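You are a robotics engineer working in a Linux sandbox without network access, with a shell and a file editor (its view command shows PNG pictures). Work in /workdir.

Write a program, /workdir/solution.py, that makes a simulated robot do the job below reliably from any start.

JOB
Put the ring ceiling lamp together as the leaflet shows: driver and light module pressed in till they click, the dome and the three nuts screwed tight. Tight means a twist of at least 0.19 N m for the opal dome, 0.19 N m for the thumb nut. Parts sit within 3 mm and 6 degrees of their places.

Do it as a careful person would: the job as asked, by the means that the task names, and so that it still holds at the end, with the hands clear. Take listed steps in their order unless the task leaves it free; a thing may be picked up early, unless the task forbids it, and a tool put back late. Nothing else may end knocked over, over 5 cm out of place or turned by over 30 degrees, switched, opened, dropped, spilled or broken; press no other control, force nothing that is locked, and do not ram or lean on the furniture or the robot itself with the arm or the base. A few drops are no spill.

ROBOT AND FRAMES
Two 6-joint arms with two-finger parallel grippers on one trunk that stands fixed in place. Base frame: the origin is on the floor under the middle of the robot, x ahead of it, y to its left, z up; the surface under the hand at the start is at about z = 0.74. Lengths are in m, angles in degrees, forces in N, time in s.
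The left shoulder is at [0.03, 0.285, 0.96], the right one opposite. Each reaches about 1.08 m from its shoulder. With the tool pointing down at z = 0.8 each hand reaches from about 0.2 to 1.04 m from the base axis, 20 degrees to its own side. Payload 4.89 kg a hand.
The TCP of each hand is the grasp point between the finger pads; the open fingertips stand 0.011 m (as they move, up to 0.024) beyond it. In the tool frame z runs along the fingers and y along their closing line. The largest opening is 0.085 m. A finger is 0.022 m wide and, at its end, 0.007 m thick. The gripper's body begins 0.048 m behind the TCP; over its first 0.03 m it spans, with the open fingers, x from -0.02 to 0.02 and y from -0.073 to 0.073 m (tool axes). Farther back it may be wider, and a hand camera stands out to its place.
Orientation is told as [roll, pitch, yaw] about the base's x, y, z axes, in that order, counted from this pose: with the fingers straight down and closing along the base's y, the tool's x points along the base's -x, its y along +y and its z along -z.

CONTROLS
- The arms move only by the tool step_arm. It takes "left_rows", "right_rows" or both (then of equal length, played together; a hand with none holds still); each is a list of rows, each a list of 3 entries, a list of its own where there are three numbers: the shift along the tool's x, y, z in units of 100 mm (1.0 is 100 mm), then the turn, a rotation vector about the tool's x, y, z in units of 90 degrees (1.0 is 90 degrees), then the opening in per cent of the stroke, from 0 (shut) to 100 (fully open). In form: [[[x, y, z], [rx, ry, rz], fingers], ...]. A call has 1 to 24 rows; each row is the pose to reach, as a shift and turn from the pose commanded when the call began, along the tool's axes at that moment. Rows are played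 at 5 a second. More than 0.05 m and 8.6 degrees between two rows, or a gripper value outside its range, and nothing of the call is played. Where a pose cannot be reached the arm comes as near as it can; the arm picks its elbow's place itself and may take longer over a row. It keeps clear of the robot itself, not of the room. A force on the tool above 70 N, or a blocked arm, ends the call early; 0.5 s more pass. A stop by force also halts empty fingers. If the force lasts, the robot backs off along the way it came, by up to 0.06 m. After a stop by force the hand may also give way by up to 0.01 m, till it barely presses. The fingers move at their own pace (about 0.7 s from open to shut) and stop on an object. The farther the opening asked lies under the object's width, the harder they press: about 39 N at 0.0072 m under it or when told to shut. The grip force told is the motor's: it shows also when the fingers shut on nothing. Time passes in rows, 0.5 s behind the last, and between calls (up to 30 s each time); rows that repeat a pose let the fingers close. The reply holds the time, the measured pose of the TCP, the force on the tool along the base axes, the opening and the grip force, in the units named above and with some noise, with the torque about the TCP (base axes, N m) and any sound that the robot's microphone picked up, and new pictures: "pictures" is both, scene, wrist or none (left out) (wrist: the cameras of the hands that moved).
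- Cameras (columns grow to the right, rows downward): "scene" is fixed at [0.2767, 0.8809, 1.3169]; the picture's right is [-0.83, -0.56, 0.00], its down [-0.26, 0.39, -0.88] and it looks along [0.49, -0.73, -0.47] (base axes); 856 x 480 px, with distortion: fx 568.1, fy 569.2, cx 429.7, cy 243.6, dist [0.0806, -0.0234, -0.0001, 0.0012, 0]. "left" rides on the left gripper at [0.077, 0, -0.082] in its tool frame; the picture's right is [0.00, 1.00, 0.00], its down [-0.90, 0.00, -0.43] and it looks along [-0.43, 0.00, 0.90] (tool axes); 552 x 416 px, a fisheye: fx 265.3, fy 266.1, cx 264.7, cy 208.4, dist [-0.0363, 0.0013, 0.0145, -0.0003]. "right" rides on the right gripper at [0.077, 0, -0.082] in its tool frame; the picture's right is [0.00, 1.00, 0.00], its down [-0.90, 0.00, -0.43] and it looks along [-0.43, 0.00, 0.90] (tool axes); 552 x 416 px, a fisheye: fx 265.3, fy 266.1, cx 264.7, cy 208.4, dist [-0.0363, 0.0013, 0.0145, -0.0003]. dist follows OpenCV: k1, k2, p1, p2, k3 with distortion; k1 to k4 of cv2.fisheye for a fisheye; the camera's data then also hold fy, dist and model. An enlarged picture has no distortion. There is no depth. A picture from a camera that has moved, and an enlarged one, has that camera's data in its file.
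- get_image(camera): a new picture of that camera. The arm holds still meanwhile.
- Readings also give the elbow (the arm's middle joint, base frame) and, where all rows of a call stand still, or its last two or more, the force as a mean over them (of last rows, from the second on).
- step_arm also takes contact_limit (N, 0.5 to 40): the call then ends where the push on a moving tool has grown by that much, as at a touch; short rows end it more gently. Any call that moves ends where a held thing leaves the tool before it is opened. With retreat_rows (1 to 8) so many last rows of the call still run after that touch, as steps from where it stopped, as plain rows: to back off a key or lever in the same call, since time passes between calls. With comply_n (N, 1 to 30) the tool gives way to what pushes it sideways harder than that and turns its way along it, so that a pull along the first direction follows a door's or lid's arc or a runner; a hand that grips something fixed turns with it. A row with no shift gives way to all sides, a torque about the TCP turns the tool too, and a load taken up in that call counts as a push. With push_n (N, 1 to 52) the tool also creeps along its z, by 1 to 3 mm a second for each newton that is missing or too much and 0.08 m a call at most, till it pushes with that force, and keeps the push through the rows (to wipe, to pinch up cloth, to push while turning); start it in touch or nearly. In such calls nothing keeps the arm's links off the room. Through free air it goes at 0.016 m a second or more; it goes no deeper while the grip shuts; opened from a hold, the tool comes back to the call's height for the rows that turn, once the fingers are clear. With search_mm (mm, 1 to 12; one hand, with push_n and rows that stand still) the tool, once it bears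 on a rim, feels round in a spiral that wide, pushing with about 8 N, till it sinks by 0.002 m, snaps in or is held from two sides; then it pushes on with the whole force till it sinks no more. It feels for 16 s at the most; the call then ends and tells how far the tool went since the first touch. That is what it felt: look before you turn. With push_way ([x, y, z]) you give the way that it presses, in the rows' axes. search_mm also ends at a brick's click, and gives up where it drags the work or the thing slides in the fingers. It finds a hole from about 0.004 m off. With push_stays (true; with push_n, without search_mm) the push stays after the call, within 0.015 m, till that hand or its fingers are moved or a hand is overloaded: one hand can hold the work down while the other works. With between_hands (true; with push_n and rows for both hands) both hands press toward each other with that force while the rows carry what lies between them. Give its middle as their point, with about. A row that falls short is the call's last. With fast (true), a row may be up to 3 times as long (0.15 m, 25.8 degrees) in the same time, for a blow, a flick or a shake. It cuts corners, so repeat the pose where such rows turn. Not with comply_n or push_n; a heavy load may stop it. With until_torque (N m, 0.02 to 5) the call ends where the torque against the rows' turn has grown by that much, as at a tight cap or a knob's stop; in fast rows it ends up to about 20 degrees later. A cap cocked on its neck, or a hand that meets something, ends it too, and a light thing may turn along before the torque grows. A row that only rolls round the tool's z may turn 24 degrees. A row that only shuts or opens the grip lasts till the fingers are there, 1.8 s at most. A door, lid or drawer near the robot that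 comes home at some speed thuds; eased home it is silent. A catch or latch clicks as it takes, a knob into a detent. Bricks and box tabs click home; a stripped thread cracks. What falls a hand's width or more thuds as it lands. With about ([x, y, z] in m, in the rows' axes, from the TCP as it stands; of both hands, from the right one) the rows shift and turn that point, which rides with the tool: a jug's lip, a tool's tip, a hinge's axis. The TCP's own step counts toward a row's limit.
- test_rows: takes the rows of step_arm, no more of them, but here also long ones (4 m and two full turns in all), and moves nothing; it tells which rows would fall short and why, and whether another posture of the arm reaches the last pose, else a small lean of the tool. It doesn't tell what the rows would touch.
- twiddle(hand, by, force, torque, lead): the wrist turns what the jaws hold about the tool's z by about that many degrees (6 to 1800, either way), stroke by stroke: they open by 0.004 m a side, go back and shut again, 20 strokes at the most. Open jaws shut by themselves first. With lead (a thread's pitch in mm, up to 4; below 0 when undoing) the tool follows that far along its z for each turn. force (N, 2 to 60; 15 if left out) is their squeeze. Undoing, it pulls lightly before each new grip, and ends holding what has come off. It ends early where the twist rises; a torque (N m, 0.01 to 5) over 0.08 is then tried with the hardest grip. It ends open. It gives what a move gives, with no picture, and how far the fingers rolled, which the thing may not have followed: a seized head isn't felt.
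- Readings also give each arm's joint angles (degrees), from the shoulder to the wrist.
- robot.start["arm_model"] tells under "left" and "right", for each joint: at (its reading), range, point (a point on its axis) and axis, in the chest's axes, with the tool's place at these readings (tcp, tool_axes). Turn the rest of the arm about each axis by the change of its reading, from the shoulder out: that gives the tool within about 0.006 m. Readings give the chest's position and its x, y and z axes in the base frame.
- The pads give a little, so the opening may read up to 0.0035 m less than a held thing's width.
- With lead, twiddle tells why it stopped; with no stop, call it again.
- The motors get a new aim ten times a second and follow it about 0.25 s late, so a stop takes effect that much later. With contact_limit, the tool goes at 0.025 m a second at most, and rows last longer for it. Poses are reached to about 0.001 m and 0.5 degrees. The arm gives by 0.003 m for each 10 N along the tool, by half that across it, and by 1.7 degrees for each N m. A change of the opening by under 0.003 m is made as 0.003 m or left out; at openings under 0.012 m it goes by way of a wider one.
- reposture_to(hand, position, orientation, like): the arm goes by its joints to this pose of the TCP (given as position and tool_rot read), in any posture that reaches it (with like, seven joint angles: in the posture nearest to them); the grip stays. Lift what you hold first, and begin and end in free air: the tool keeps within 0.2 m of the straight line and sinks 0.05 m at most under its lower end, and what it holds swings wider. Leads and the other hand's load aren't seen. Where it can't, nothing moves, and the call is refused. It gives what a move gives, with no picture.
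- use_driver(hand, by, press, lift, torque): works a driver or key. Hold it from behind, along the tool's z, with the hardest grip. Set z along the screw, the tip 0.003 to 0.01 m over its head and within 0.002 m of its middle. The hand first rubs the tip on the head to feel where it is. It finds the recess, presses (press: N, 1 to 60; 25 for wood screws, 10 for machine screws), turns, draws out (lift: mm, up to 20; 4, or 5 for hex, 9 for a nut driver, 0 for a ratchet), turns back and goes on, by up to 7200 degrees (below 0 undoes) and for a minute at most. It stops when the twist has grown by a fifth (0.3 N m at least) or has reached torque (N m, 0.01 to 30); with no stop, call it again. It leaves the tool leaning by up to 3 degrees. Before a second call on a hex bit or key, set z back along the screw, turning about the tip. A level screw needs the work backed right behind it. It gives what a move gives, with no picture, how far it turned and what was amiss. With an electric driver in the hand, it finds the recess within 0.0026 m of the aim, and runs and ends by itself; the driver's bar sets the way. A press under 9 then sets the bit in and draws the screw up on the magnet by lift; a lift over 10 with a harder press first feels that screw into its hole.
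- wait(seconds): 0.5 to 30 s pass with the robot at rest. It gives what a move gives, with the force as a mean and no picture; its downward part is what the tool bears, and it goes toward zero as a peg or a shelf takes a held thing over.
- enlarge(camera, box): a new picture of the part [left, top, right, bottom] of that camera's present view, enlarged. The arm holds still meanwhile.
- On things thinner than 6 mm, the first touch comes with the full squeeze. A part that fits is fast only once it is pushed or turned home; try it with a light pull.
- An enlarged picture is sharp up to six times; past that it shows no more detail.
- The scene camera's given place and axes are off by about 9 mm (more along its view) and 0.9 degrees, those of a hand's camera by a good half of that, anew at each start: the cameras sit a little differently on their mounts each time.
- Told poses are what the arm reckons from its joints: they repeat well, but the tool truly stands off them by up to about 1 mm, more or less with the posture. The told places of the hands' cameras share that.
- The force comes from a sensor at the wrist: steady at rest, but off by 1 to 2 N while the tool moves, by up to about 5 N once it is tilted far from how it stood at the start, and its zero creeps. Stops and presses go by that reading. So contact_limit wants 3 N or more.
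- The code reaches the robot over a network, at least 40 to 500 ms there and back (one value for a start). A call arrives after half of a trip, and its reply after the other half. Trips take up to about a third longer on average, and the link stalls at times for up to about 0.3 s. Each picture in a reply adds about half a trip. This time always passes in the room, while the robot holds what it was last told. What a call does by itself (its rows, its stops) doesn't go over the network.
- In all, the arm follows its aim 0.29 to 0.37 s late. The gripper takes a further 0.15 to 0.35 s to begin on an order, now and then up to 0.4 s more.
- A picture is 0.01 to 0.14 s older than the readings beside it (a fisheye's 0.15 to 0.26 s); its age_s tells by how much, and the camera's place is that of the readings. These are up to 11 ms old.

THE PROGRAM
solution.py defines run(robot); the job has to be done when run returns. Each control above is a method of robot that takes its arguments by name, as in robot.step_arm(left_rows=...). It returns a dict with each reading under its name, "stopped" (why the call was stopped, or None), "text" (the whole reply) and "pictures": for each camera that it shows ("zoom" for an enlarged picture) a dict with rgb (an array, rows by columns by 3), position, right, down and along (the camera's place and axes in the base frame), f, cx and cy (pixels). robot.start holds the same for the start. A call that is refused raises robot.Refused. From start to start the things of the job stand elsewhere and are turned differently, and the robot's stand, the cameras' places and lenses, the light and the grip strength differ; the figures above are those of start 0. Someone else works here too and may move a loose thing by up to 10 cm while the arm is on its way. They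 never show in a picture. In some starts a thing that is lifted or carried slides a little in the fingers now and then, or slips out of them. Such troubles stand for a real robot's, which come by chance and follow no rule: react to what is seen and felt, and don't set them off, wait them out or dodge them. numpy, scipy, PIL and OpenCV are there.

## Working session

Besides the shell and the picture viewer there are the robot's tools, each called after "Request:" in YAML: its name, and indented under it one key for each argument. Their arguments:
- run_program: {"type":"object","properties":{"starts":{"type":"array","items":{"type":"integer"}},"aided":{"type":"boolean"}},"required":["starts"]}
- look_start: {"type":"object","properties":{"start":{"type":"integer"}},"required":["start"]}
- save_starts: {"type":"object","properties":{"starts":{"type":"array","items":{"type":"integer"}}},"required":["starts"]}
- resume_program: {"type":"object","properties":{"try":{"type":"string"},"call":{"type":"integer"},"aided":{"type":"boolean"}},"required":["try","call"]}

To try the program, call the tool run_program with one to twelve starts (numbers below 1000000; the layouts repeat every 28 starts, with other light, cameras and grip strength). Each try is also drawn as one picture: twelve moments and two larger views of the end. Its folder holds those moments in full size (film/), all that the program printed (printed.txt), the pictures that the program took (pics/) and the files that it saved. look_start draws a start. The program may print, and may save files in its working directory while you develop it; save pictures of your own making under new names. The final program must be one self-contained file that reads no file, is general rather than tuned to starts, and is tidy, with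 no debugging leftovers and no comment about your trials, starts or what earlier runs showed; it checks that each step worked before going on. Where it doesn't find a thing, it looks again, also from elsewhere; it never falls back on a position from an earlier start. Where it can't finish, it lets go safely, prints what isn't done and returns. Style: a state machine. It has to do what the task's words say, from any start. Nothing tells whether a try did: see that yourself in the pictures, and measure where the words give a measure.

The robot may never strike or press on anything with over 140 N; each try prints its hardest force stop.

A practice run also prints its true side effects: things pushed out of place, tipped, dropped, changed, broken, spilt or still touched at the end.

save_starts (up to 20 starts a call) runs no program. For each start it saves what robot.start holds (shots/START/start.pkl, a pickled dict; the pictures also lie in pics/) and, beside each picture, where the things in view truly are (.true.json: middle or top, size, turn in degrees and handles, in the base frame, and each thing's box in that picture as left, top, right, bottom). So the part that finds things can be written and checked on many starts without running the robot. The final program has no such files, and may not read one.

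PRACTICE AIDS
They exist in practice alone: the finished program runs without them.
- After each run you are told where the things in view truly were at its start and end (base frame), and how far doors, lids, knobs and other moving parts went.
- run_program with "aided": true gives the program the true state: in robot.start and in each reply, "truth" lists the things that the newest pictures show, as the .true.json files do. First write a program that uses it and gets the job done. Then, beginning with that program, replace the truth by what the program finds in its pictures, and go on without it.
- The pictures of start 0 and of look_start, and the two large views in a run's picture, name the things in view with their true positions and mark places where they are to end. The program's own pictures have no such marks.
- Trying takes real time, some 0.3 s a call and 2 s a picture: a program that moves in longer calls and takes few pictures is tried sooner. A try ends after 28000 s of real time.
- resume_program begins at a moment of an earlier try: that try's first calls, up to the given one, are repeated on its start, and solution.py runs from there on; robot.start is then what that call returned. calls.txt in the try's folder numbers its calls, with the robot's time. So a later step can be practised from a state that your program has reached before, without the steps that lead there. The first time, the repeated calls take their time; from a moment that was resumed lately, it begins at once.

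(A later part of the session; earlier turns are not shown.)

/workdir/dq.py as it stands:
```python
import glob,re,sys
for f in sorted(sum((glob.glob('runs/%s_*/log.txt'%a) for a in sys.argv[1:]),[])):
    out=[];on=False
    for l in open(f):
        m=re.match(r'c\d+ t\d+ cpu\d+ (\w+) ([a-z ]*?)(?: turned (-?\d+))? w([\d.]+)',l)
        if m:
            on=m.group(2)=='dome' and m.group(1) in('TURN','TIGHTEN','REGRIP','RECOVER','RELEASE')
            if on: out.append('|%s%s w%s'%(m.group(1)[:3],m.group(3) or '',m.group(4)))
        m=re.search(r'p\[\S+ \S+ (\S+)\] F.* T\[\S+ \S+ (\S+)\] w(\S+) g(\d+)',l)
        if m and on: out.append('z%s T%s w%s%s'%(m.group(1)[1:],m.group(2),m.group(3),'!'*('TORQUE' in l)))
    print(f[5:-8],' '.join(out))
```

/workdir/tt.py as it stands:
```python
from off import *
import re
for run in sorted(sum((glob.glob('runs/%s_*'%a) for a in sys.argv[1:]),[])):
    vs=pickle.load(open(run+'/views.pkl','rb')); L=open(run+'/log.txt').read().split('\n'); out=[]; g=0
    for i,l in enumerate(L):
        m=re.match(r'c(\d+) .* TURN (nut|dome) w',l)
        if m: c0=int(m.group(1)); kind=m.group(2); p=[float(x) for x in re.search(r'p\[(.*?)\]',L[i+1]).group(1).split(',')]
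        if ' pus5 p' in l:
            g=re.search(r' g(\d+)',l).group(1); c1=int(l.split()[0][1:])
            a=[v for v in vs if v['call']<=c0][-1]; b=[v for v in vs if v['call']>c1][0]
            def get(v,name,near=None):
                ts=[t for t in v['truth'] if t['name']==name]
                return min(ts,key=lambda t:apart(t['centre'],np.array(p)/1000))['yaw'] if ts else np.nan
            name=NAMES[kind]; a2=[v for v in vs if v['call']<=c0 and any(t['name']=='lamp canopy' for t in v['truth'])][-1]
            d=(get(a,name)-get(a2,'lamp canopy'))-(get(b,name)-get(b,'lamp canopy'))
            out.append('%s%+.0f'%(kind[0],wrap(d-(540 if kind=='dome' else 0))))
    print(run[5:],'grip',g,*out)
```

Request:
run_program:
  starts: [76,85,86,87,88,89,90,91,92,93,94,95]
  aided: true

```text
start 76: the program ran to its end; ended at 1376 s after 781 calls; force stops 0; side effects: none; picture: runs/046_start76/film.png
truly, at the start (base frame, m): lamp canopy middle [0.729, 0.157, 0.796], turned -89.0 degrees; cover plate middle [0.89, 0.372, 0.748], turned -84.0 degrees; small light ring middle [0.587, 0.488, 0.754], turned 36.0 degrees; large light ring middle [0.752, -0.208, 0.754], turned -169.0 degrees; spacer sleeve middle [0.695, 0.281, 0.753], turned -9.0 degrees; spacer sleeve middle [0.847, 0.115, 0.753], turned 7.0 degrees; spacer sleeve middle [0.571, 0.298, 0.753], turned 166.0 degrees; lamp driver middle [0.893, 0.164, 0.75], turned 170.0 degrees; light module middle [0.52, 0.168, 0.752], turned -78.0 degrees; opal dome middle [0.841, 0.003, 0.76], turned 33.0 degrees; thumb nut middle [0.536, 0.226, 0.749], turned -138.0 degrees; thumb nut middle [0.453, 0.149, 0.749], turned 44.0 degrees; thumb nut middle [0.739, 0.031, 0.749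], turned 59.0 degrees
truly, at the end (base frame, m): lamp canopy middle [0.729, 0.157, 0.796], turned -90.0 degrees; cover plate middle [0.729, 0.156, 0.776], turned -90.0 degrees; small light ring middle [0.729, 0.157, 0.786], turned -90.0 degrees; large light ring middle [0.728, 0.158, 0.834], turned -90.0 degrees; spacer sleeve middle [0.695, 0.214, 0.807], turned -82.0 degrees; spacer sleeve middle [0.794, 0.157, 0.807], turned 6.0 degrees; spacer sleeve middle [0.696, 0.099, 0.807], turned -143.0 degrees; opal dome middle [0.729, 0.157, 0.793], turned -11.0 degrees; thumb nut middle [0.695, 0.214, 0.851], turned 6.0 degrees; thumb nut middle [0.696, 0.1, 0.851], turned 169.0 degrees; thumb nut middle [0.795, 0.158, 0.851], turned -130.0 degrees
done 12 t1376 cpu96 survey2 look16 pick16 set_do4 lower12 press2

start 85: the program ran to its end; ended at 1509 s after 762 calls; force stops 0; side effects: none; picture: runs/046_start85/film.png
truly, at the start (base frame, m): lamp canopy middle [0.693, 0.139, 0.796], turned -91.0 degrees; cover plate middle [0.843, 0.368, 0.748], turned -88.0 degrees; small light ring middle [0.703, 0.579, 0.754], turned 90.0 degrees; large light ring middle [0.695, -0.274, 0.754], turned -158.0 degrees; spacer sleeve middle [0.906, 0.244, 0.753], turned 91.0 degrees; spacer sleeve middle [0.657, 0.292, 0.753], turned -136.0 degrees; spacer sleeve middle [0.604, 0.278, 0.753], turned 23.0 degrees; lamp driver middle [0.547, 0.068, 0.75], turned 69.0 degrees; light module middle [0.729, 0.006, 0.752], turned 86.0 degrees; opal dome middle [0.875, 0.068, 0.76], turned -80.0 degrees; thumb nut middle [0.598, -0.004, 0.749], turned -26.0 degrees; thumb nut middle [0.854, 0.138, 0.749], turned 100.0 degrees; thumb nut middle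 [0.764, -0.067, 0.749], turned 158.0 degrees
truly, at the end (base frame, m): lamp canopy middle [0.693, 0.139, 0.796], turned -91.0 degrees; cover plate middle [0.693, 0.138, 0.776], turned -92.0 degrees; small light ring middle [0.693, 0.14, 0.786], turned 30.0 degrees; large light ring middle [0.693, 0.139, 0.834], turned -91.0 degrees; spacer sleeve middle [0.66, 0.197, 0.807], turned 31.0 degrees; spacer sleeve middle [0.659, 0.083, 0.807], turned -7.0 degrees; spacer sleeve middle [0.759, 0.139, 0.807], turned 54.0 degrees; opal dome middle [0.693, 0.139, 0.793], turned -109.0 degrees; thumb nut middle [0.661, 0.197, 0.851], turned 65.0 degrees; thumb nut middle [0.759, 0.138, 0.851], turned -132.0 degrees; thumb nut middle [0.659, 0.083, 0.851], turned -67.0 degrees
done 12 t1509 cpu110 survey2 look16 pick15 lower12 press2 circle2 set_do2

start 86: the program ran to its end; ended at 1556 s after 858 calls; force stops 0; side effects: none; picture: runs/046_start86/film.png
truly, at the start (base frame, m): lamp canopy middle [0.87, 0.104, 0.796], turned -89.0 degrees; cover plate middle [0.878, 0.306, 0.748], turned -94.0 degrees; small light ring middle [0.738, 0.551, 0.754], turned -17.0 degrees; large light ring middle [0.911, -0.251, 0.754], turned -94.0 degrees; spacer sleeve middle [0.751, 0.194, 0.753], turned 173.0 degrees; spacer sleeve middle [0.706, 0.312, 0.753], turned 22.0 degrees; spacer sleeve middle [0.645, 0.099, 0.753], turned 19.0 degrees; lamp driver middle [0.726, -0.071, 0.75], turned -172.0 degrees; light module middle [0.716, 0.032, 0.752], turned -158.0 degrees; opal dome middle [0.997, -0.038, 0.76], turned -156.0 degrees; thumb nut middle [0.826, -0.019, 0.749], turned -113.0 degrees; thumb nut middle [0.652, -0.121, 0.749],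 turned 24.0 degrees; thumb nut middle [0.743, 0.108, 0.749], turned 138.0 degrees
truly, at the end (base frame, m): lamp canopy middle [0.841, 0.132, 0.796], turned -65.0 degrees; cover plate middle [0.842, 0.131, 0.776], turned -66.0 degrees; small light ring middle [0.841, 0.132, 0.786], turned -65.0 degrees; large light ring middle [0.841, 0.132, 0.834], turned 175.0 degrees; spacer sleeve middle [0.902, 0.16, 0.807], turned -163.0 degrees; spacer sleeve middle [0.835, 0.066, 0.807], turned -72.0 degrees; spacer sleeve middle [0.788, 0.17, 0.807], turned -3.0 degrees; opal dome middle [0.841, 0.132, 0.793], turned -163.0 degrees; thumb nut middle [0.901, 0.159, 0.851], turned 0.0 degrees; thumb nut middle [0.835, 0.066, 0.851], turned 168.0 degrees; thumb nut middle [0.788, 0.17, 0.851], turned -85.0 degrees
done 12 t1556 cpu103 survey2 look19 pick19 set_do7 draw_l1 lower12 press2

start 87: the program ran to its end; ended at 1243 s after 732 calls; force stops 0; side effects: none; picture: runs/046_start87/film.png
truly, at the start (base frame, m): lamp canopy middle [0.677, 0.142, 0.796], turned -86.0 degrees; cover plate middle [0.847, 0.341, 0.748], turned -93.0 degrees; small light ring middle [0.595, 0.546, 0.754], turned -67.0 degrees; large light ring middle [0.717, -0.311, 0.754], turned 168.0 degrees; spacer sleeve middle [0.509, 0.385, 0.753], turned 99.0 degrees; spacer sleeve middle [0.622, -0.05, 0.753], turned -118.0 degrees; spacer sleeve middle [0.667, 0.281, 0.753], turned 61.0 degrees; lamp driver middle [0.498, 0.289, 0.75], turned 139.0 degrees; light module middle [0.843, 0.183, 0.752], turned -4.0 degrees; opal dome middle [0.833, -0.022, 0.76], turned -125.0 degrees; thumb nut middle [0.606, 0.341, 0.749], turned 164.0 degrees; thumb nut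 middle [0.899, 0.167, 0.749], turned -149.0 degrees; thumb nut middle [0.908, -0.033, 0.749], turned 117.0 degrees
truly, at the end (base frame, m): lamp canopy middle [0.677, 0.143, 0.796], turned -87.0 degrees; cover plate middle [0.677, 0.142, 0.776], turned -88.0 degrees; small light ring middle [0.677, 0.143, 0.786], turned -87.0 degrees; large light ring middle [0.677, 0.143, 0.834], turned 153.0 degrees; spacer sleeve middle [0.743, 0.146, 0.807], turned 87.0 degrees; spacer sleeve middle [0.647, 0.084, 0.807], turned -24.0 degrees; spacer sleeve middle [0.642, 0.198, 0.807], turned 94.0 degrees; opal dome middle [0.677, 0.143, 0.793], turned -167.0 degrees; thumb nut middle [0.647, 0.084, 0.851], turned -27.0 degrees; thumb nut middle [0.641, 0.198, 0.851], turned 11.0 degrees; thumb nut middle [0.743, 0.146, 0.851], turned 35.0 degrees
done 12 t1243 cpu85 survey2 look14 pick14 lower12 press2 set_do2

start 88: the program ran to its end; ended at 1383 s after 852 calls; force stops 0; side effects: none; picture: runs/046_start88/film.png
truly, at the start (base frame, m): lamp canopy middle [0.804, 0.052, 0.796], turned -96.0 degrees; cover plate middle [0.95, 0.253, 0.748], turned -86.0 degrees; small light ring middle [0.671, 0.432, 0.754], turned -64.0 degrees; large light ring middle [0.707, -0.365, 0.754], turned -53.0 degrees; spacer sleeve middle [0.673, 0.142, 0.753], turned 113.0 degrees; spacer sleeve middle [0.833, 0.29, 0.753], turned 76.0 degrees; spacer sleeve middle [0.881, 0.451, 0.753], turned 20.0 degrees; lamp driver middle [0.788, 0.231, 0.75], turned 30.0 degrees; light module middle [0.612, -0.021, 0.752], turned 164.0 degrees; opal dome middle [0.857, -0.109, 0.76], turned 7.0 degrees; thumb nut middle [0.588, 0.043, 0.749], turned -56.0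 degrees; thumb nut middle [0.683, -0.086, 0.749], turned 94.0 degrees; thumb nut middle [0.977, 0.093, 0.749], turned -19.0 degrees
truly, at the end (base frame, m): lamp canopy middle [0.799, 0.062, 0.796], turned -93.0 degrees; cover plate middle [0.799, 0.061, 0.776], turned -94.0 degrees; small light ring middle [0.799, 0.062, 0.786], turned -93.0 degrees; large light ring middle [0.799, 0.062, 0.834], turned 27.0 degrees; spacer sleeve middle [0.77, 0.121, 0.807], turned 48.0 degrees; spacer sleeve middle [0.866, 0.058, 0.807], turned 71.0 degrees; spacer sleeve middle [0.764, 0.006, 0.807], turned 90.0 degrees; opal dome middle [0.8, 0.062, 0.793], turned -29.0 degrees; thumb nut middle [0.763, 0.007, 0.851], turned 31.0 degrees; thumb nut middle [0.865, 0.058, 0.851], turned 140.0 degrees; thumb nut middle [0.77, 0.121, 0.851], turned 68.0 degrees
done 12 t1383 cpu98 survey2 draw_l1 look18 pick18 lower12 press2 set_do5 recove1

start 89: the program ran to its end; ended at 1570 s after 866 calls; force stops 0; side effects: none; picture: runs/046_start89/film.png
truly, at the start (base frame, m): lamp canopy middle [0.784, 0.029, 0.796], turned -93.0 degrees; cover plate middle [0.934, 0.255, 0.748], turned -97.0 degrees; small light ring middle [0.843, 0.395, 0.754], turned -103.0 degrees; large light ring middle [0.832, -0.356, 0.754], turned 35.0 degrees; spacer sleeve middle [0.643, -0.085, 0.753], turned 85.0 degrees; spacer sleeve middle [0.584, -0.021, 0.753], turned 116.0 degrees; spacer sleeve middle [0.835, -0.089, 0.753], turned -65.0 degrees; lamp driver middle [0.737, 0.159, 0.75], turned -5.0 degrees; light module middle [0.577, -0.079, 0.752], turned -25.0 degrees; opal dome middle [0.951, 0.057, 0.76], turned 43.0 degrees; thumb nut middle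 [0.799, -0.135, 0.749], turned 77.0 degrees; thumb nut middle [0.954, -0.136, 0.749], turned 23.0 degrees; thumb nut middle [0.904, -0.082, 0.749], turned 165.0 degrees
truly, at the end (base frame, m): lamp canopy middle [0.783, 0.029, 0.796], turned -93.0 degrees; cover plate middle [0.783, 0.028, 0.776], turned -94.0 degrees; small light ring middle [0.783, 0.029, 0.786], turned -93.0 degrees; large light ring middle [0.783, 0.029, 0.834], turned 147.0 degrees; spacer sleeve middle [0.754, 0.088, 0.807], turned 50.0 degrees; spacer sleeve middle [0.747, -0.027, 0.807], turned -144.0 degrees; spacer sleeve middle [0.849, 0.025, 0.807], turned -26.0 degrees; opal dome middle [0.783, 0.029, 0.793], turned -24.0 degrees; thumb nut middle [0.754, 0.088, 0.851], turned 121.0 degrees; thumb nut middle [0.747, -0.026, 0.851], turned 165.0 degrees; thumb nut middle [0.849, 0.025, 0.851], turned -45.0 degrees
done 12 t1570 cpu106 survey2 look19 pick19 lower12 press2 set_do7

start 90: the program ran to its end; ended at 1258 s after 745 calls; force stops 0; side effects: none; picture: runs/046_start90/film.png
truly, at the start (base frame, m): lamp canopy middle [0.747, 0.167, 0.796], turned 3.0 degrees; cover plate middle [0.847, 0.373, 0.748], turned -90.0 degrees; small light ring middle [0.715, 0.621, 0.754], turned -1.0 degrees; large light ring middle [0.683, -0.194, 0.754], turned 174.0 degrees; spacer sleeve middle [0.574, 0.345, 0.753], turned -125.0 degrees; spacer sleeve middle [0.615, 0.405, 0.753], turned 23.0 degrees; spacer sleeve middle [0.874, 0.228, 0.753], turned 89.0 degrees; lamp driver middle [0.594, 0.104, 0.75], turned -159.0 degrees; light module middle [0.616, 0.184, 0.752], turned -77.0 degrees; opal dome middle [0.893, 0.119, 0.76], turned -28.0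 degrees; thumb nut middle [0.531, 0.283, 0.749], turned -78.0 degrees; thumb nut middle [0.701, -0.011, 0.749], turned -95.0 degrees; thumb nut middle [0.654, 0.013, 0.749], turned -58.0 degrees
truly, at the end (base frame, m): lamp canopy middle [0.747, 0.167, 0.796], turned 2.0 degrees; cover plate middle [0.746, 0.166, 0.776], turned -118.0 degrees; small light ring middle [0.747, 0.167, 0.786], turned 2.0 degrees; large light ring middle [0.747, 0.167, 0.834], turned -118.0 degrees; spacer sleeve middle [0.805, 0.136, 0.807], turned -152.0 degrees; spacer sleeve middle [0.691, 0.132, 0.807], turned 41.0 degrees; spacer sleeve middle [0.744, 0.233, 0.807], turned -20.0 degrees; opal dome middle [0.747, 0.167, 0.793], turned -134.0 degrees; thumb nut middle [0.805, 0.136, 0.851], turned 26.0 degrees; thumb nut middle [0.744, 0.233, 0.851], turned 25.0 degrees; thumb nut middle [0.691, 0.131, 0.851], turned -1.0 degrees
done 12 t1258 cpu90 survey2 look14 pick14 lower13 press2 set_do2

start 91: the program ran to its end; ended at 1829 s after 893 calls; force stops 0; side effects: none; picture: runs/046_start91/film.png
truly, at the start (base frame, m): lamp canopy middle [0.766, 0.113, 0.796], turned -87.0 degrees; cover plate middle [0.892, 0.475, 0.748], turned 23.0 degrees; small light ring middle [0.656, 0.388, 0.754], turned -95.0 degrees; large light ring middle [0.734, -0.302, 0.754], turned 98.0 degrees; spacer sleeve middle [0.581, 0.209, 0.753], turned 44.0 degrees; spacer sleeve middle [0.573, 0.16, 0.753], turned 17.0 degrees; spacer sleeve middle [0.825, -0.014, 0.753], turned -69.0 degrees; lamp driver middle [0.657, -0.068, 0.75], turned 82.0 degrees; light module middle [0.896, -0.047, 0.752], turned -88.0 degrees; opal dome middle [0.941, 0.031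, 0.76], turned -114.0 degrees; thumb nut middle [0.952, -0.049, 0.749], turned 139.0 degrees; thumb nut middle [0.931, -0.153, 0.749], turned 93.0 degrees; thumb nut middle [0.536, 0.064, 0.749], turned 167.0 degrees
truly, at the end (base frame, m): lamp canopy middle [0.765, 0.112, 0.796], turned -87.0 degrees; cover plate middle [0.766, 0.113, 0.776], turned 32.0 degrees; small light ring middle [0.765, 0.112, 0.786], turned -87.0 degrees; large light ring middle [0.765, 0.113, 0.834], turned 152.0 degrees; spacer sleeve middle [0.735, 0.054, 0.807], turned 130.0 degrees; spacer sleeve middle [0.729, 0.168, 0.807], turned 8.0 degrees; spacer sleeve middle [0.831, 0.115, 0.807], turned -9.0 degrees; opal dome middle [0.765, 0.112, 0.793], turned 175.0 degrees; thumb nut middle [0.73, 0.168, 0.851], turned 175.0 degrees; thumb nut middle [0.831, 0.115, 0.851], turned -121.0 degrees; thumb nut middle [0.735, 0.054, 0.851], turned -63.0 degrees
done 12 t1829 cpu105 survey2 look19 pick19 lower12 press2 recove2 set_do6

start 92: the program ran to its end; ended at 1316 s after 801 calls; force stops 0; side effects: none; picture: runs/046_start92/film.png
truly, at the start (base frame, m): lamp canopy middle [0.749, 0.16, 0.796], turned -89.0 degrees; cover plate middle [0.879, 0.36, 0.748], turned -80.0 degrees; small light ring middle [0.593, 0.538, 0.754], turned -102.0 degrees; large light ring middle [0.744, -0.227, 0.754], turned 93.0 degrees; spacer sleeve middle [0.555, 0.248, 0.753], turned -49.0 degrees; spacer sleeve middle [0.657, 0.368, 0.753], turned -43.0 degrees; spacer sleeve middle [0.722, 0.364, 0.753], turned -106.0 degrees; lamp driver middle [0.526, 0.11, 0.75], turned 35.0 degrees; light module middle [0.65, -0.041, 0.752], turned -89.0 degrees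; opal dome middle [0.92, 0.18, 0.76], turned 178.0 degrees; thumb nut middle [0.938, 0.022, 0.749], turned -98.0 degrees; thumb nut middle [0.592, 0.203, 0.749], turned -4.0 degrees; thumb nut middle [0.608, 0.067, 0.749], turned -20.0 degrees
truly, at the end (base frame, m): lamp canopy middle [0.751, 0.16, 0.796], turned -90.0 degrees; cover plate middle [0.751, 0.159, 0.776], turned -91.0 degrees; small light ring middle [0.751, 0.161, 0.786], turned 150.0 degrees; large light ring middle [0.751, 0.159, 0.834], turned 150.0 degrees; spacer sleeve middle [0.817, 0.159, 0.807], turned -23.0 degrees; spacer sleeve middle [0.718, 0.218, 0.807], turned -103.0 degrees; spacer sleeve middle [0.718, 0.102, 0.807], turned -53.0 degrees; opal dome middle [0.751, 0.16, 0.793], turned 119.0 degrees; thumb nut middle [0.718, 0.103, 0.851], turned -58.0 degrees; thumb nut middle [0.718, 0.217, 0.851], turned 125.0 degrees; thumb nut middle [0.817, 0.16, 0.851], turned 115.0 degrees
done 12 t1316 cpu98 survey2 look17 pick17 lower12 press2 recove1 set_do4

start 93: the program ran to its end; ended at 1545 s after 845 calls; force stops 0; side effects: none; picture: runs/046_start93/film.png
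truly, at the start (base frame, m): lamp canopy middle [0.76, 0.041, 0.796], turned -87.0 degrees; cover plate middle [0.907, 0.29, 0.748], turned -77.0 degrees; small light ring middle [0.588, 0.41, 0.754], turned 149.0 degrees; large light ring middle [0.799, -0.336, 0.754], turned 9.0 degrees; spacer sleeve middle [0.637, 0.018, 0.753], turned -103.0 degrees; spacer sleeve middle [0.573, 0.012, 0.753], turned 12.0 degrees; spacer sleeve middle [0.733, -0.092, 0.753], turned -157.0 degrees; lamp driver middle [0.554, 0.173, 0.75], turned 150.0 degrees; light module middle [0.647, -0.096, 0.752], turned -162.0 degrees; opal dome middle [0.947, -0.105, 0.76], turned -32.0 degrees; thumb nut middle [0.884, -0.027, 0.749], turned 146.0 degrees; thumb nut middle [0.578, -0.152, 0.749], turned 59.0 degrees; thumb nut middle [0.67, 0.173, 0.749], turned -134.0 degrees
truly, at the end (base frame, m): lamp canopy middle [0.76, 0.041, 0.796], turned -87.0 degrees; cover plate middle [0.76, 0.04, 0.776], turned -88.0 degrees; small light ring middle [0.76, 0.041, 0.786], turned 32.0 degrees; large light ring middle [0.76, 0.041, 0.834], turned 33.0 degrees; spacer sleeve middle [0.827, 0.044, 0.807], turned -67.0 degrees; spacer sleeve middle [0.724, 0.096, 0.807], turned -23.0 degrees; spacer sleeve middle [0.73, -0.018, 0.807], turned 28.0 degrees; opal dome middle [0.76, 0.04, 0.793], turned -58.0 degrees; thumb nut middle [0.826, 0.044, 0.851], turned -49.0 degrees; thumb nut middle [0.73, -0.018, 0.851], turned -172.0 degrees; thumb nut middle [0.725, 0.096, 0.851], turned -22.0 degrees
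done 12 t1545 cpu106 survey2 look20 pick18 lower12 press2 recove1 set_do5

start 94: the program ran to its end; ended at 1397 s after 762 calls; force stops 0; side effects: none; picture: runs/046_start94/film.png
truly, at the start (base frame, m): lamp canopy middle [0.701, 0.173, 0.796], turned 95.0 degrees; cover plate middle [0.953, 0.319, 0.748], turned -99.0 degrees; small light ring middle [0.739, 0.446, 0.754], turned -90.0 degrees; large light ring middle [0.654, -0.264, 0.754], turned -69.0 degrees; spacer sleeve middle [0.659, 0.038, 0.753], turned -171.0 degrees; spacer sleeve middle [0.902, 0.156, 0.753], turned 151.0 degrees; spacer sleeve middle [0.582, 0.268, 0.753], turned -94.0 degrees; lamp driver middle [0.581, 0.357, 0.75], turned 89.0 degrees; light module middle [0.54, 0.144, 0.752], turned 77.0 degrees; opal dome middle [0.894, -0.065, 0.76], turned 78.0 degrees; thumb nut middle [0.757, -0.018, 0.749], turned -118.0 degrees; thumb nut middle [0.487, 0.074, 0.749], turned 82.0 degrees; thumb nut middle [0.917, 0.109, 0.749], turned 78.0 degrees
truly, at the end (base frame, m): lamp canopy middle [0.702, 0.173, 0.796], turned 95.0 degrees; cover plate middle [0.701, 0.172, 0.776], turned -146.0 degrees; small light ring middle [0.702, 0.173, 0.786], turned -146.0 degrees; large light ring middle [0.702, 0.172, 0.834], turned -25.0 degrees; spacer sleeve middle [0.73, 0.232, 0.807], turned -16.0 degrees; spacer sleeve middle [0.636, 0.167, 0.807], turned 170.0 degrees; spacer sleeve middle [0.74, 0.118, 0.807], turned -134.0 degrees; opal dome middle [0.702, 0.172, 0.793], turned 51.0 degrees; thumb nut middle [0.739, 0.118, 0.851], turned -108.0 degrees; thumb nut middle [0.73, 0.232, 0.851], turned -142.0 degrees; thumb nut middle [0.636, 0.167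, 0.851], turned -154.0 degrees
done 12 t1397 cpu88 survey2 look15 pick15 lower12 press2 set_do3

start 95: the program ran to its end; ended at 1523 s after 863 calls; force stops 0; side effects: none; picture: runs/046_start95/film.png
truly, at the start (base frame, m): lamp canopy middle [0.729, 0.057, 0.796], turned -95.0 degrees; cover plate middle [0.9, 0.249, 0.748], turned -90.0 degrees; small light ring middle [0.712, 0.516, 0.754], turned 117.0 degrees; large light ring middle [0.656, -0.335, 0.754], turned -158.0 degrees; spacer sleeve middle [0.579, 0.322, 0.753], turned -176.0 degrees; spacer sleeve middle [0.837, -0.061, 0.753], turned 110.0 degrees; spacer sleeve middle [0.611, 0.17, 0.753], turned 172.0 degrees; lamp driver middle [0.928, 0.053, 0.75], turned -100.0 degrees; light module middle [0.552, -0.025, 0.752], turned 81.0 degrees; opal dome middle [0.922, -0.063, 0.76], turned 86.0 degrees; thumb nut middle [0.946, -0.152, 0.749], turned -161.0 degrees; thumb nut middle [0.862, 0.084, 0.749], turned -55.0 degrees; thumb nut middle [0.533, -0.086, 0.749], turned 131.0 degrees
truly, at the end (base frame, m): lamp canopy middle [0.731, 0.057, 0.796], turned -96.0 degrees; cover plate middle [0.731, 0.056, 0.776], turned -97.0 degrees; small light ring middle [0.732, 0.057, 0.786], turned 144.0 degrees; large light ring middle [0.732, 0.057, 0.834], turned -96.0 degrees; spacer sleeve middle [0.693, 0.003, 0.807], turned -121.0 degrees; spacer sleeve middle [0.798, 0.05, 0.807], turned 150.0 degrees; spacer sleeve middle [0.705, 0.117, 0.807], turned 121.0 degrees; opal dome middle [0.732, 0.057, 0.793], turned 53.0 degrees; thumb nut middle [0.705, 0.118, 0.851], turned -122.0 degrees; thumb nut middle [0.797, 0.05, 0.851], turned 59.0 degrees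; thumb nut middle [0.693, 0.004, 0.851], turned -90.0 degrees
done 12 t1522 cpu110 survey2 look20 pick19 set_do5 recove1 lower12 press2
```

```bash
cd /workdir; pgrep -af mc.py; grep -c . v/mc2.txt; grep FAIL v/mc2.txt; grep -v "{}" v/mc2.txt | head -40; python3 tt.py 046 | tail -40
```

```text
570
FAIL 040_start43 169 done 0 picks 4 cpu 2 {}
FAIL 030_start58 194 done 2 picks 12 cpu 3 {}
FAIL 036_start140 210 done 0 picks 4 cpu 2 {}
FAIL 037_start168 224 done 0 picks 4 cpu 2 {}
FAIL 030_start60 260 done 7 picks 18 cpu 120 {}
FAIL 045_start71 373 done 4 picks 9 cpu 4 {}
FAIL 036_start140 402 done 0 picks 2 cpu 3 {}
FAIL 036_start140 466 done 0 picks 2 cpu 2 {}
FAIL 045_start80 574 done 11 picks 24 cpu 17 {'lamp pushed nut on its side': 2}
FAIL 030_start58 578 done 0 picks 7 cpu 3 {}
FAIL 032_start84 588 done 2 picks 7 cpu 3 {}
FAIL 040_start52 626 done 2 picks 12 cpu 4 {}
FAIL 030_start56 640 done 4 picks 16 cpu 5 {}
FAIL 032_start84 652 done 0 picks 11 cpu 4 {}
FAIL 037_start170 674 done 0 picks 7 cpu 2 {}
FAIL 045_start80 574 done 11 picks 24 cpu 17 {'lamp pushed nut on its side': 2}
046_start76 grip 28 d+0 n+25 n+25 n+26
046_start85 grip 30 d-1 n+26 n+24 n+24
046_start86 grip 28 d+1 n+25 n+24 n+24
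046_start87 grip 31 d+0 n+30 n+30 n+30
046_start88 grip 40 d-2 n+37 n+37 n+40
046_start89 grip 30 d+0 n+28 n+28 n+29
046_start90 grip 43 d+1 n+37 n+35 n+36
046_start91 grip 42 d+13 n+37 n+36 n+38
046_start92 grip 26 d+0 n+28 n+25 n+28
046_start93 grip 36 d+0 n+36 n+78 n+36
046_start94 grip 23 d+1 n+26 n+24 n+27
046_start95 grip 26 d+0 n+26 n+23 n+25
```

```bash
cd /workdir; python3 dq.py 046 | tail -80
```

```text
046_start76 |TUR w57.7 z12.5 T0.05 w57.7 z11.7 T0.06 w57.7 |REG240 w57.7 |TUR240 w58.0 z12.9 T0.06 w58.0 z12.0 T0.05 w58.0 |REG480 w58.0 |TUR480 w58.0 z11.9 T-0.24 w58.0! |REG527 w58.0 |TIG527 w58.0 z12.2 T-0.29 w58.0! z12.1 T0.37 w58.0 |REL540 w58.0
046_start85 |TUR w57.4 z12.4 T0.04 w57.4 z11.6 T0.05 w57.4 |REG240 w57.4 |TUR240 w57.8 z12.8 T0.05 w57.8 z12.1 T0.05 w57.8 |REG480 w57.8 |TUR480 w58.1 z12.2 T-0.25 w58.1! |REG527 w58.1 |TIG527 w58.1 z11.1 T-0.32 w58.1! z11.0 T0.34 w58.1 |REL539 w58.1
046_start86 |TUR w57.6 z11.4 T0.04 w57.6 z10.0 T0.03 w57.6 |REG300 w57.6 |TUR300 w58.1 z12.4 T0.04 w58.1 z11.5 T-0.31 w58.1! |REG530 w58.1 |TIG530 w58.1 z12.0 T-0.35 w58.1! z11.8 T0.49 w58.1 |REL542 w58.1
046_start87 |TUR w57.6 z12.6 T0.04 w57.6 z11.8 T0.05 w57.6 |REG239 w57.6 |TUR239 w57.9 z12.8 T0.03 w57.9 z11.9 T-0.32 w57.9! |REG530 w57.9 |TIG530 w57.3 z13.1 T-0.35 w57.3! z13.0 T0.33 w57.3 |REL541 w57.3
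046_start88 |TUR w57.6 z11.7 T0.04 w57.6 z10.9 T0.05 w57.6 |REG240 w57.6 |TUR240 w57.2 z13.2 T0.05 w57.2 z12.5 T0.04 w57.2 |REG480 w57.2 |TUR480 w58.0 z12.1 T-0.25 w58.0! |REG526 w58.0 |TIG526 w57.6 z12.1 T-0.17 w57.6! z12.0 T0.33 w57.6 |REL539 w57.6
046_start89 |TUR w58.1 z12.2 T0.04 w58.1 z11.4 T0.04 w58.1 |REG240 w58.1 |TUR240 w57.5 z12.1 T0.04 w57.5 z11.5 T0.05 w57.5 |REG480 w57.5 |TUR480 w57.2 z11.5 T-0.24 w57.2! |REG528 w57.2 |TIG528 w57.2 z12.0 T-0.08 w57.2! z12.0 T0.38 w57.2 |REL541 w57.2
046_start90 |TUR w57.6 z12.7 T-0.05 w57.6! z12.4 T0.04 w57.6 |REG28 w57.6 |TUR28 w57.6 z14.4 T0.03 w57.6 z13.3 T0.04 w57.6 |REG268 w57.6 |TUR268 w57.2 z12.8 T0.01 w57.2 z12.0 T0.03 w57.2 |REG508 w57.2 |TUR508 w58.0 z11.9 T-0.29 w58.0! |REG529 w58.0 |TIG529 w57.6 z12.1 T-0.33 w57.6! z12.1 T0.33 w57.6 |REL541 w57.6
046_start91 |TUR w58.0 z11.9 T-0.03 w58.0! z11.8 T0.02 w58.0 |REG149 w58.0 |TUR149 w57.2 z13.0 T0.02 w57.2 z12.1 T0.05 w57.2 |REG389 w57.2 |TUR389 w58.0 z11.7 T-0.27 w58.0! |REG542 w58.0 |TIG542 w58.0 z11.9 T-0.28 w58.0! z11.8 T0.36 w58.0 |REL555 w58.0
046_start92 |TUR w57.7 z12.0 T0.04 w57.7 z11.0 T0.06 w57.7 |REG240 w57.7 |TUR240 w58.0 z12.4 T0.04 w58.0 z11.8 T0.04 w58.0 |REG480 w58.0 |TUR480 w57.7 z12.5 T-0.26 w57.7! |REG528 w57.7 |TIG528 w58.0 z12.0 T-0.12 w58.0! z11.9 T0.35 w58.0 |REL541 w58.0
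046_start93 |TUR w57.2 z11.8 T0.05 w57.2 z10.7 T0.03 w57.2 |REG300 w57.2 |TUR300 w57.6 z12.7 T0.04 w57.6 z12.5 T-0.27 w57.6! |REG528 w57.6 |TIG528 w58.0 z12.5 T-0.34 w58.0! z12.4 T0.36 w58.0 |REL540 w58.0
046_start94 |TUR w57.5 z12.7 T-0.03 w57.5! z12.6 T0.05 w57.5 |REG89 w57.5 |TUR89 w58.0 z13.4 T0.05 w58.0 z12.6 T0.06 w58.0 |REG329 w58.0 |TUR329 w58.0 z11.7 T0.06 w58.0 z11.3 T-0.3 w58.0! |REG530 w58.0 |TIG530 w58.0 z11.8 T-0.21 w58.0! z11.6 T0.46 w58.0 |REL542 w58.0
046_start95 |TUR w58.0 z13.3 T-0.04 w58.0! z13.2 T0.07 w58.0 |REG52 w58.0 |TUR52 w58.0 z13.6 T0.04 w58.0 z12.9 T0.07 w58.0 |REG292 w58.0 |TUR292 w57.7 z12.8 T0.06 w57.7 z11.9 T-0.25 w57.7! |REG530 w57.7 |TIG530 w57.2 z12.0 T-0.25 w57.2! z11.9 T0.45 w57.2 |REL542 w57.2
```

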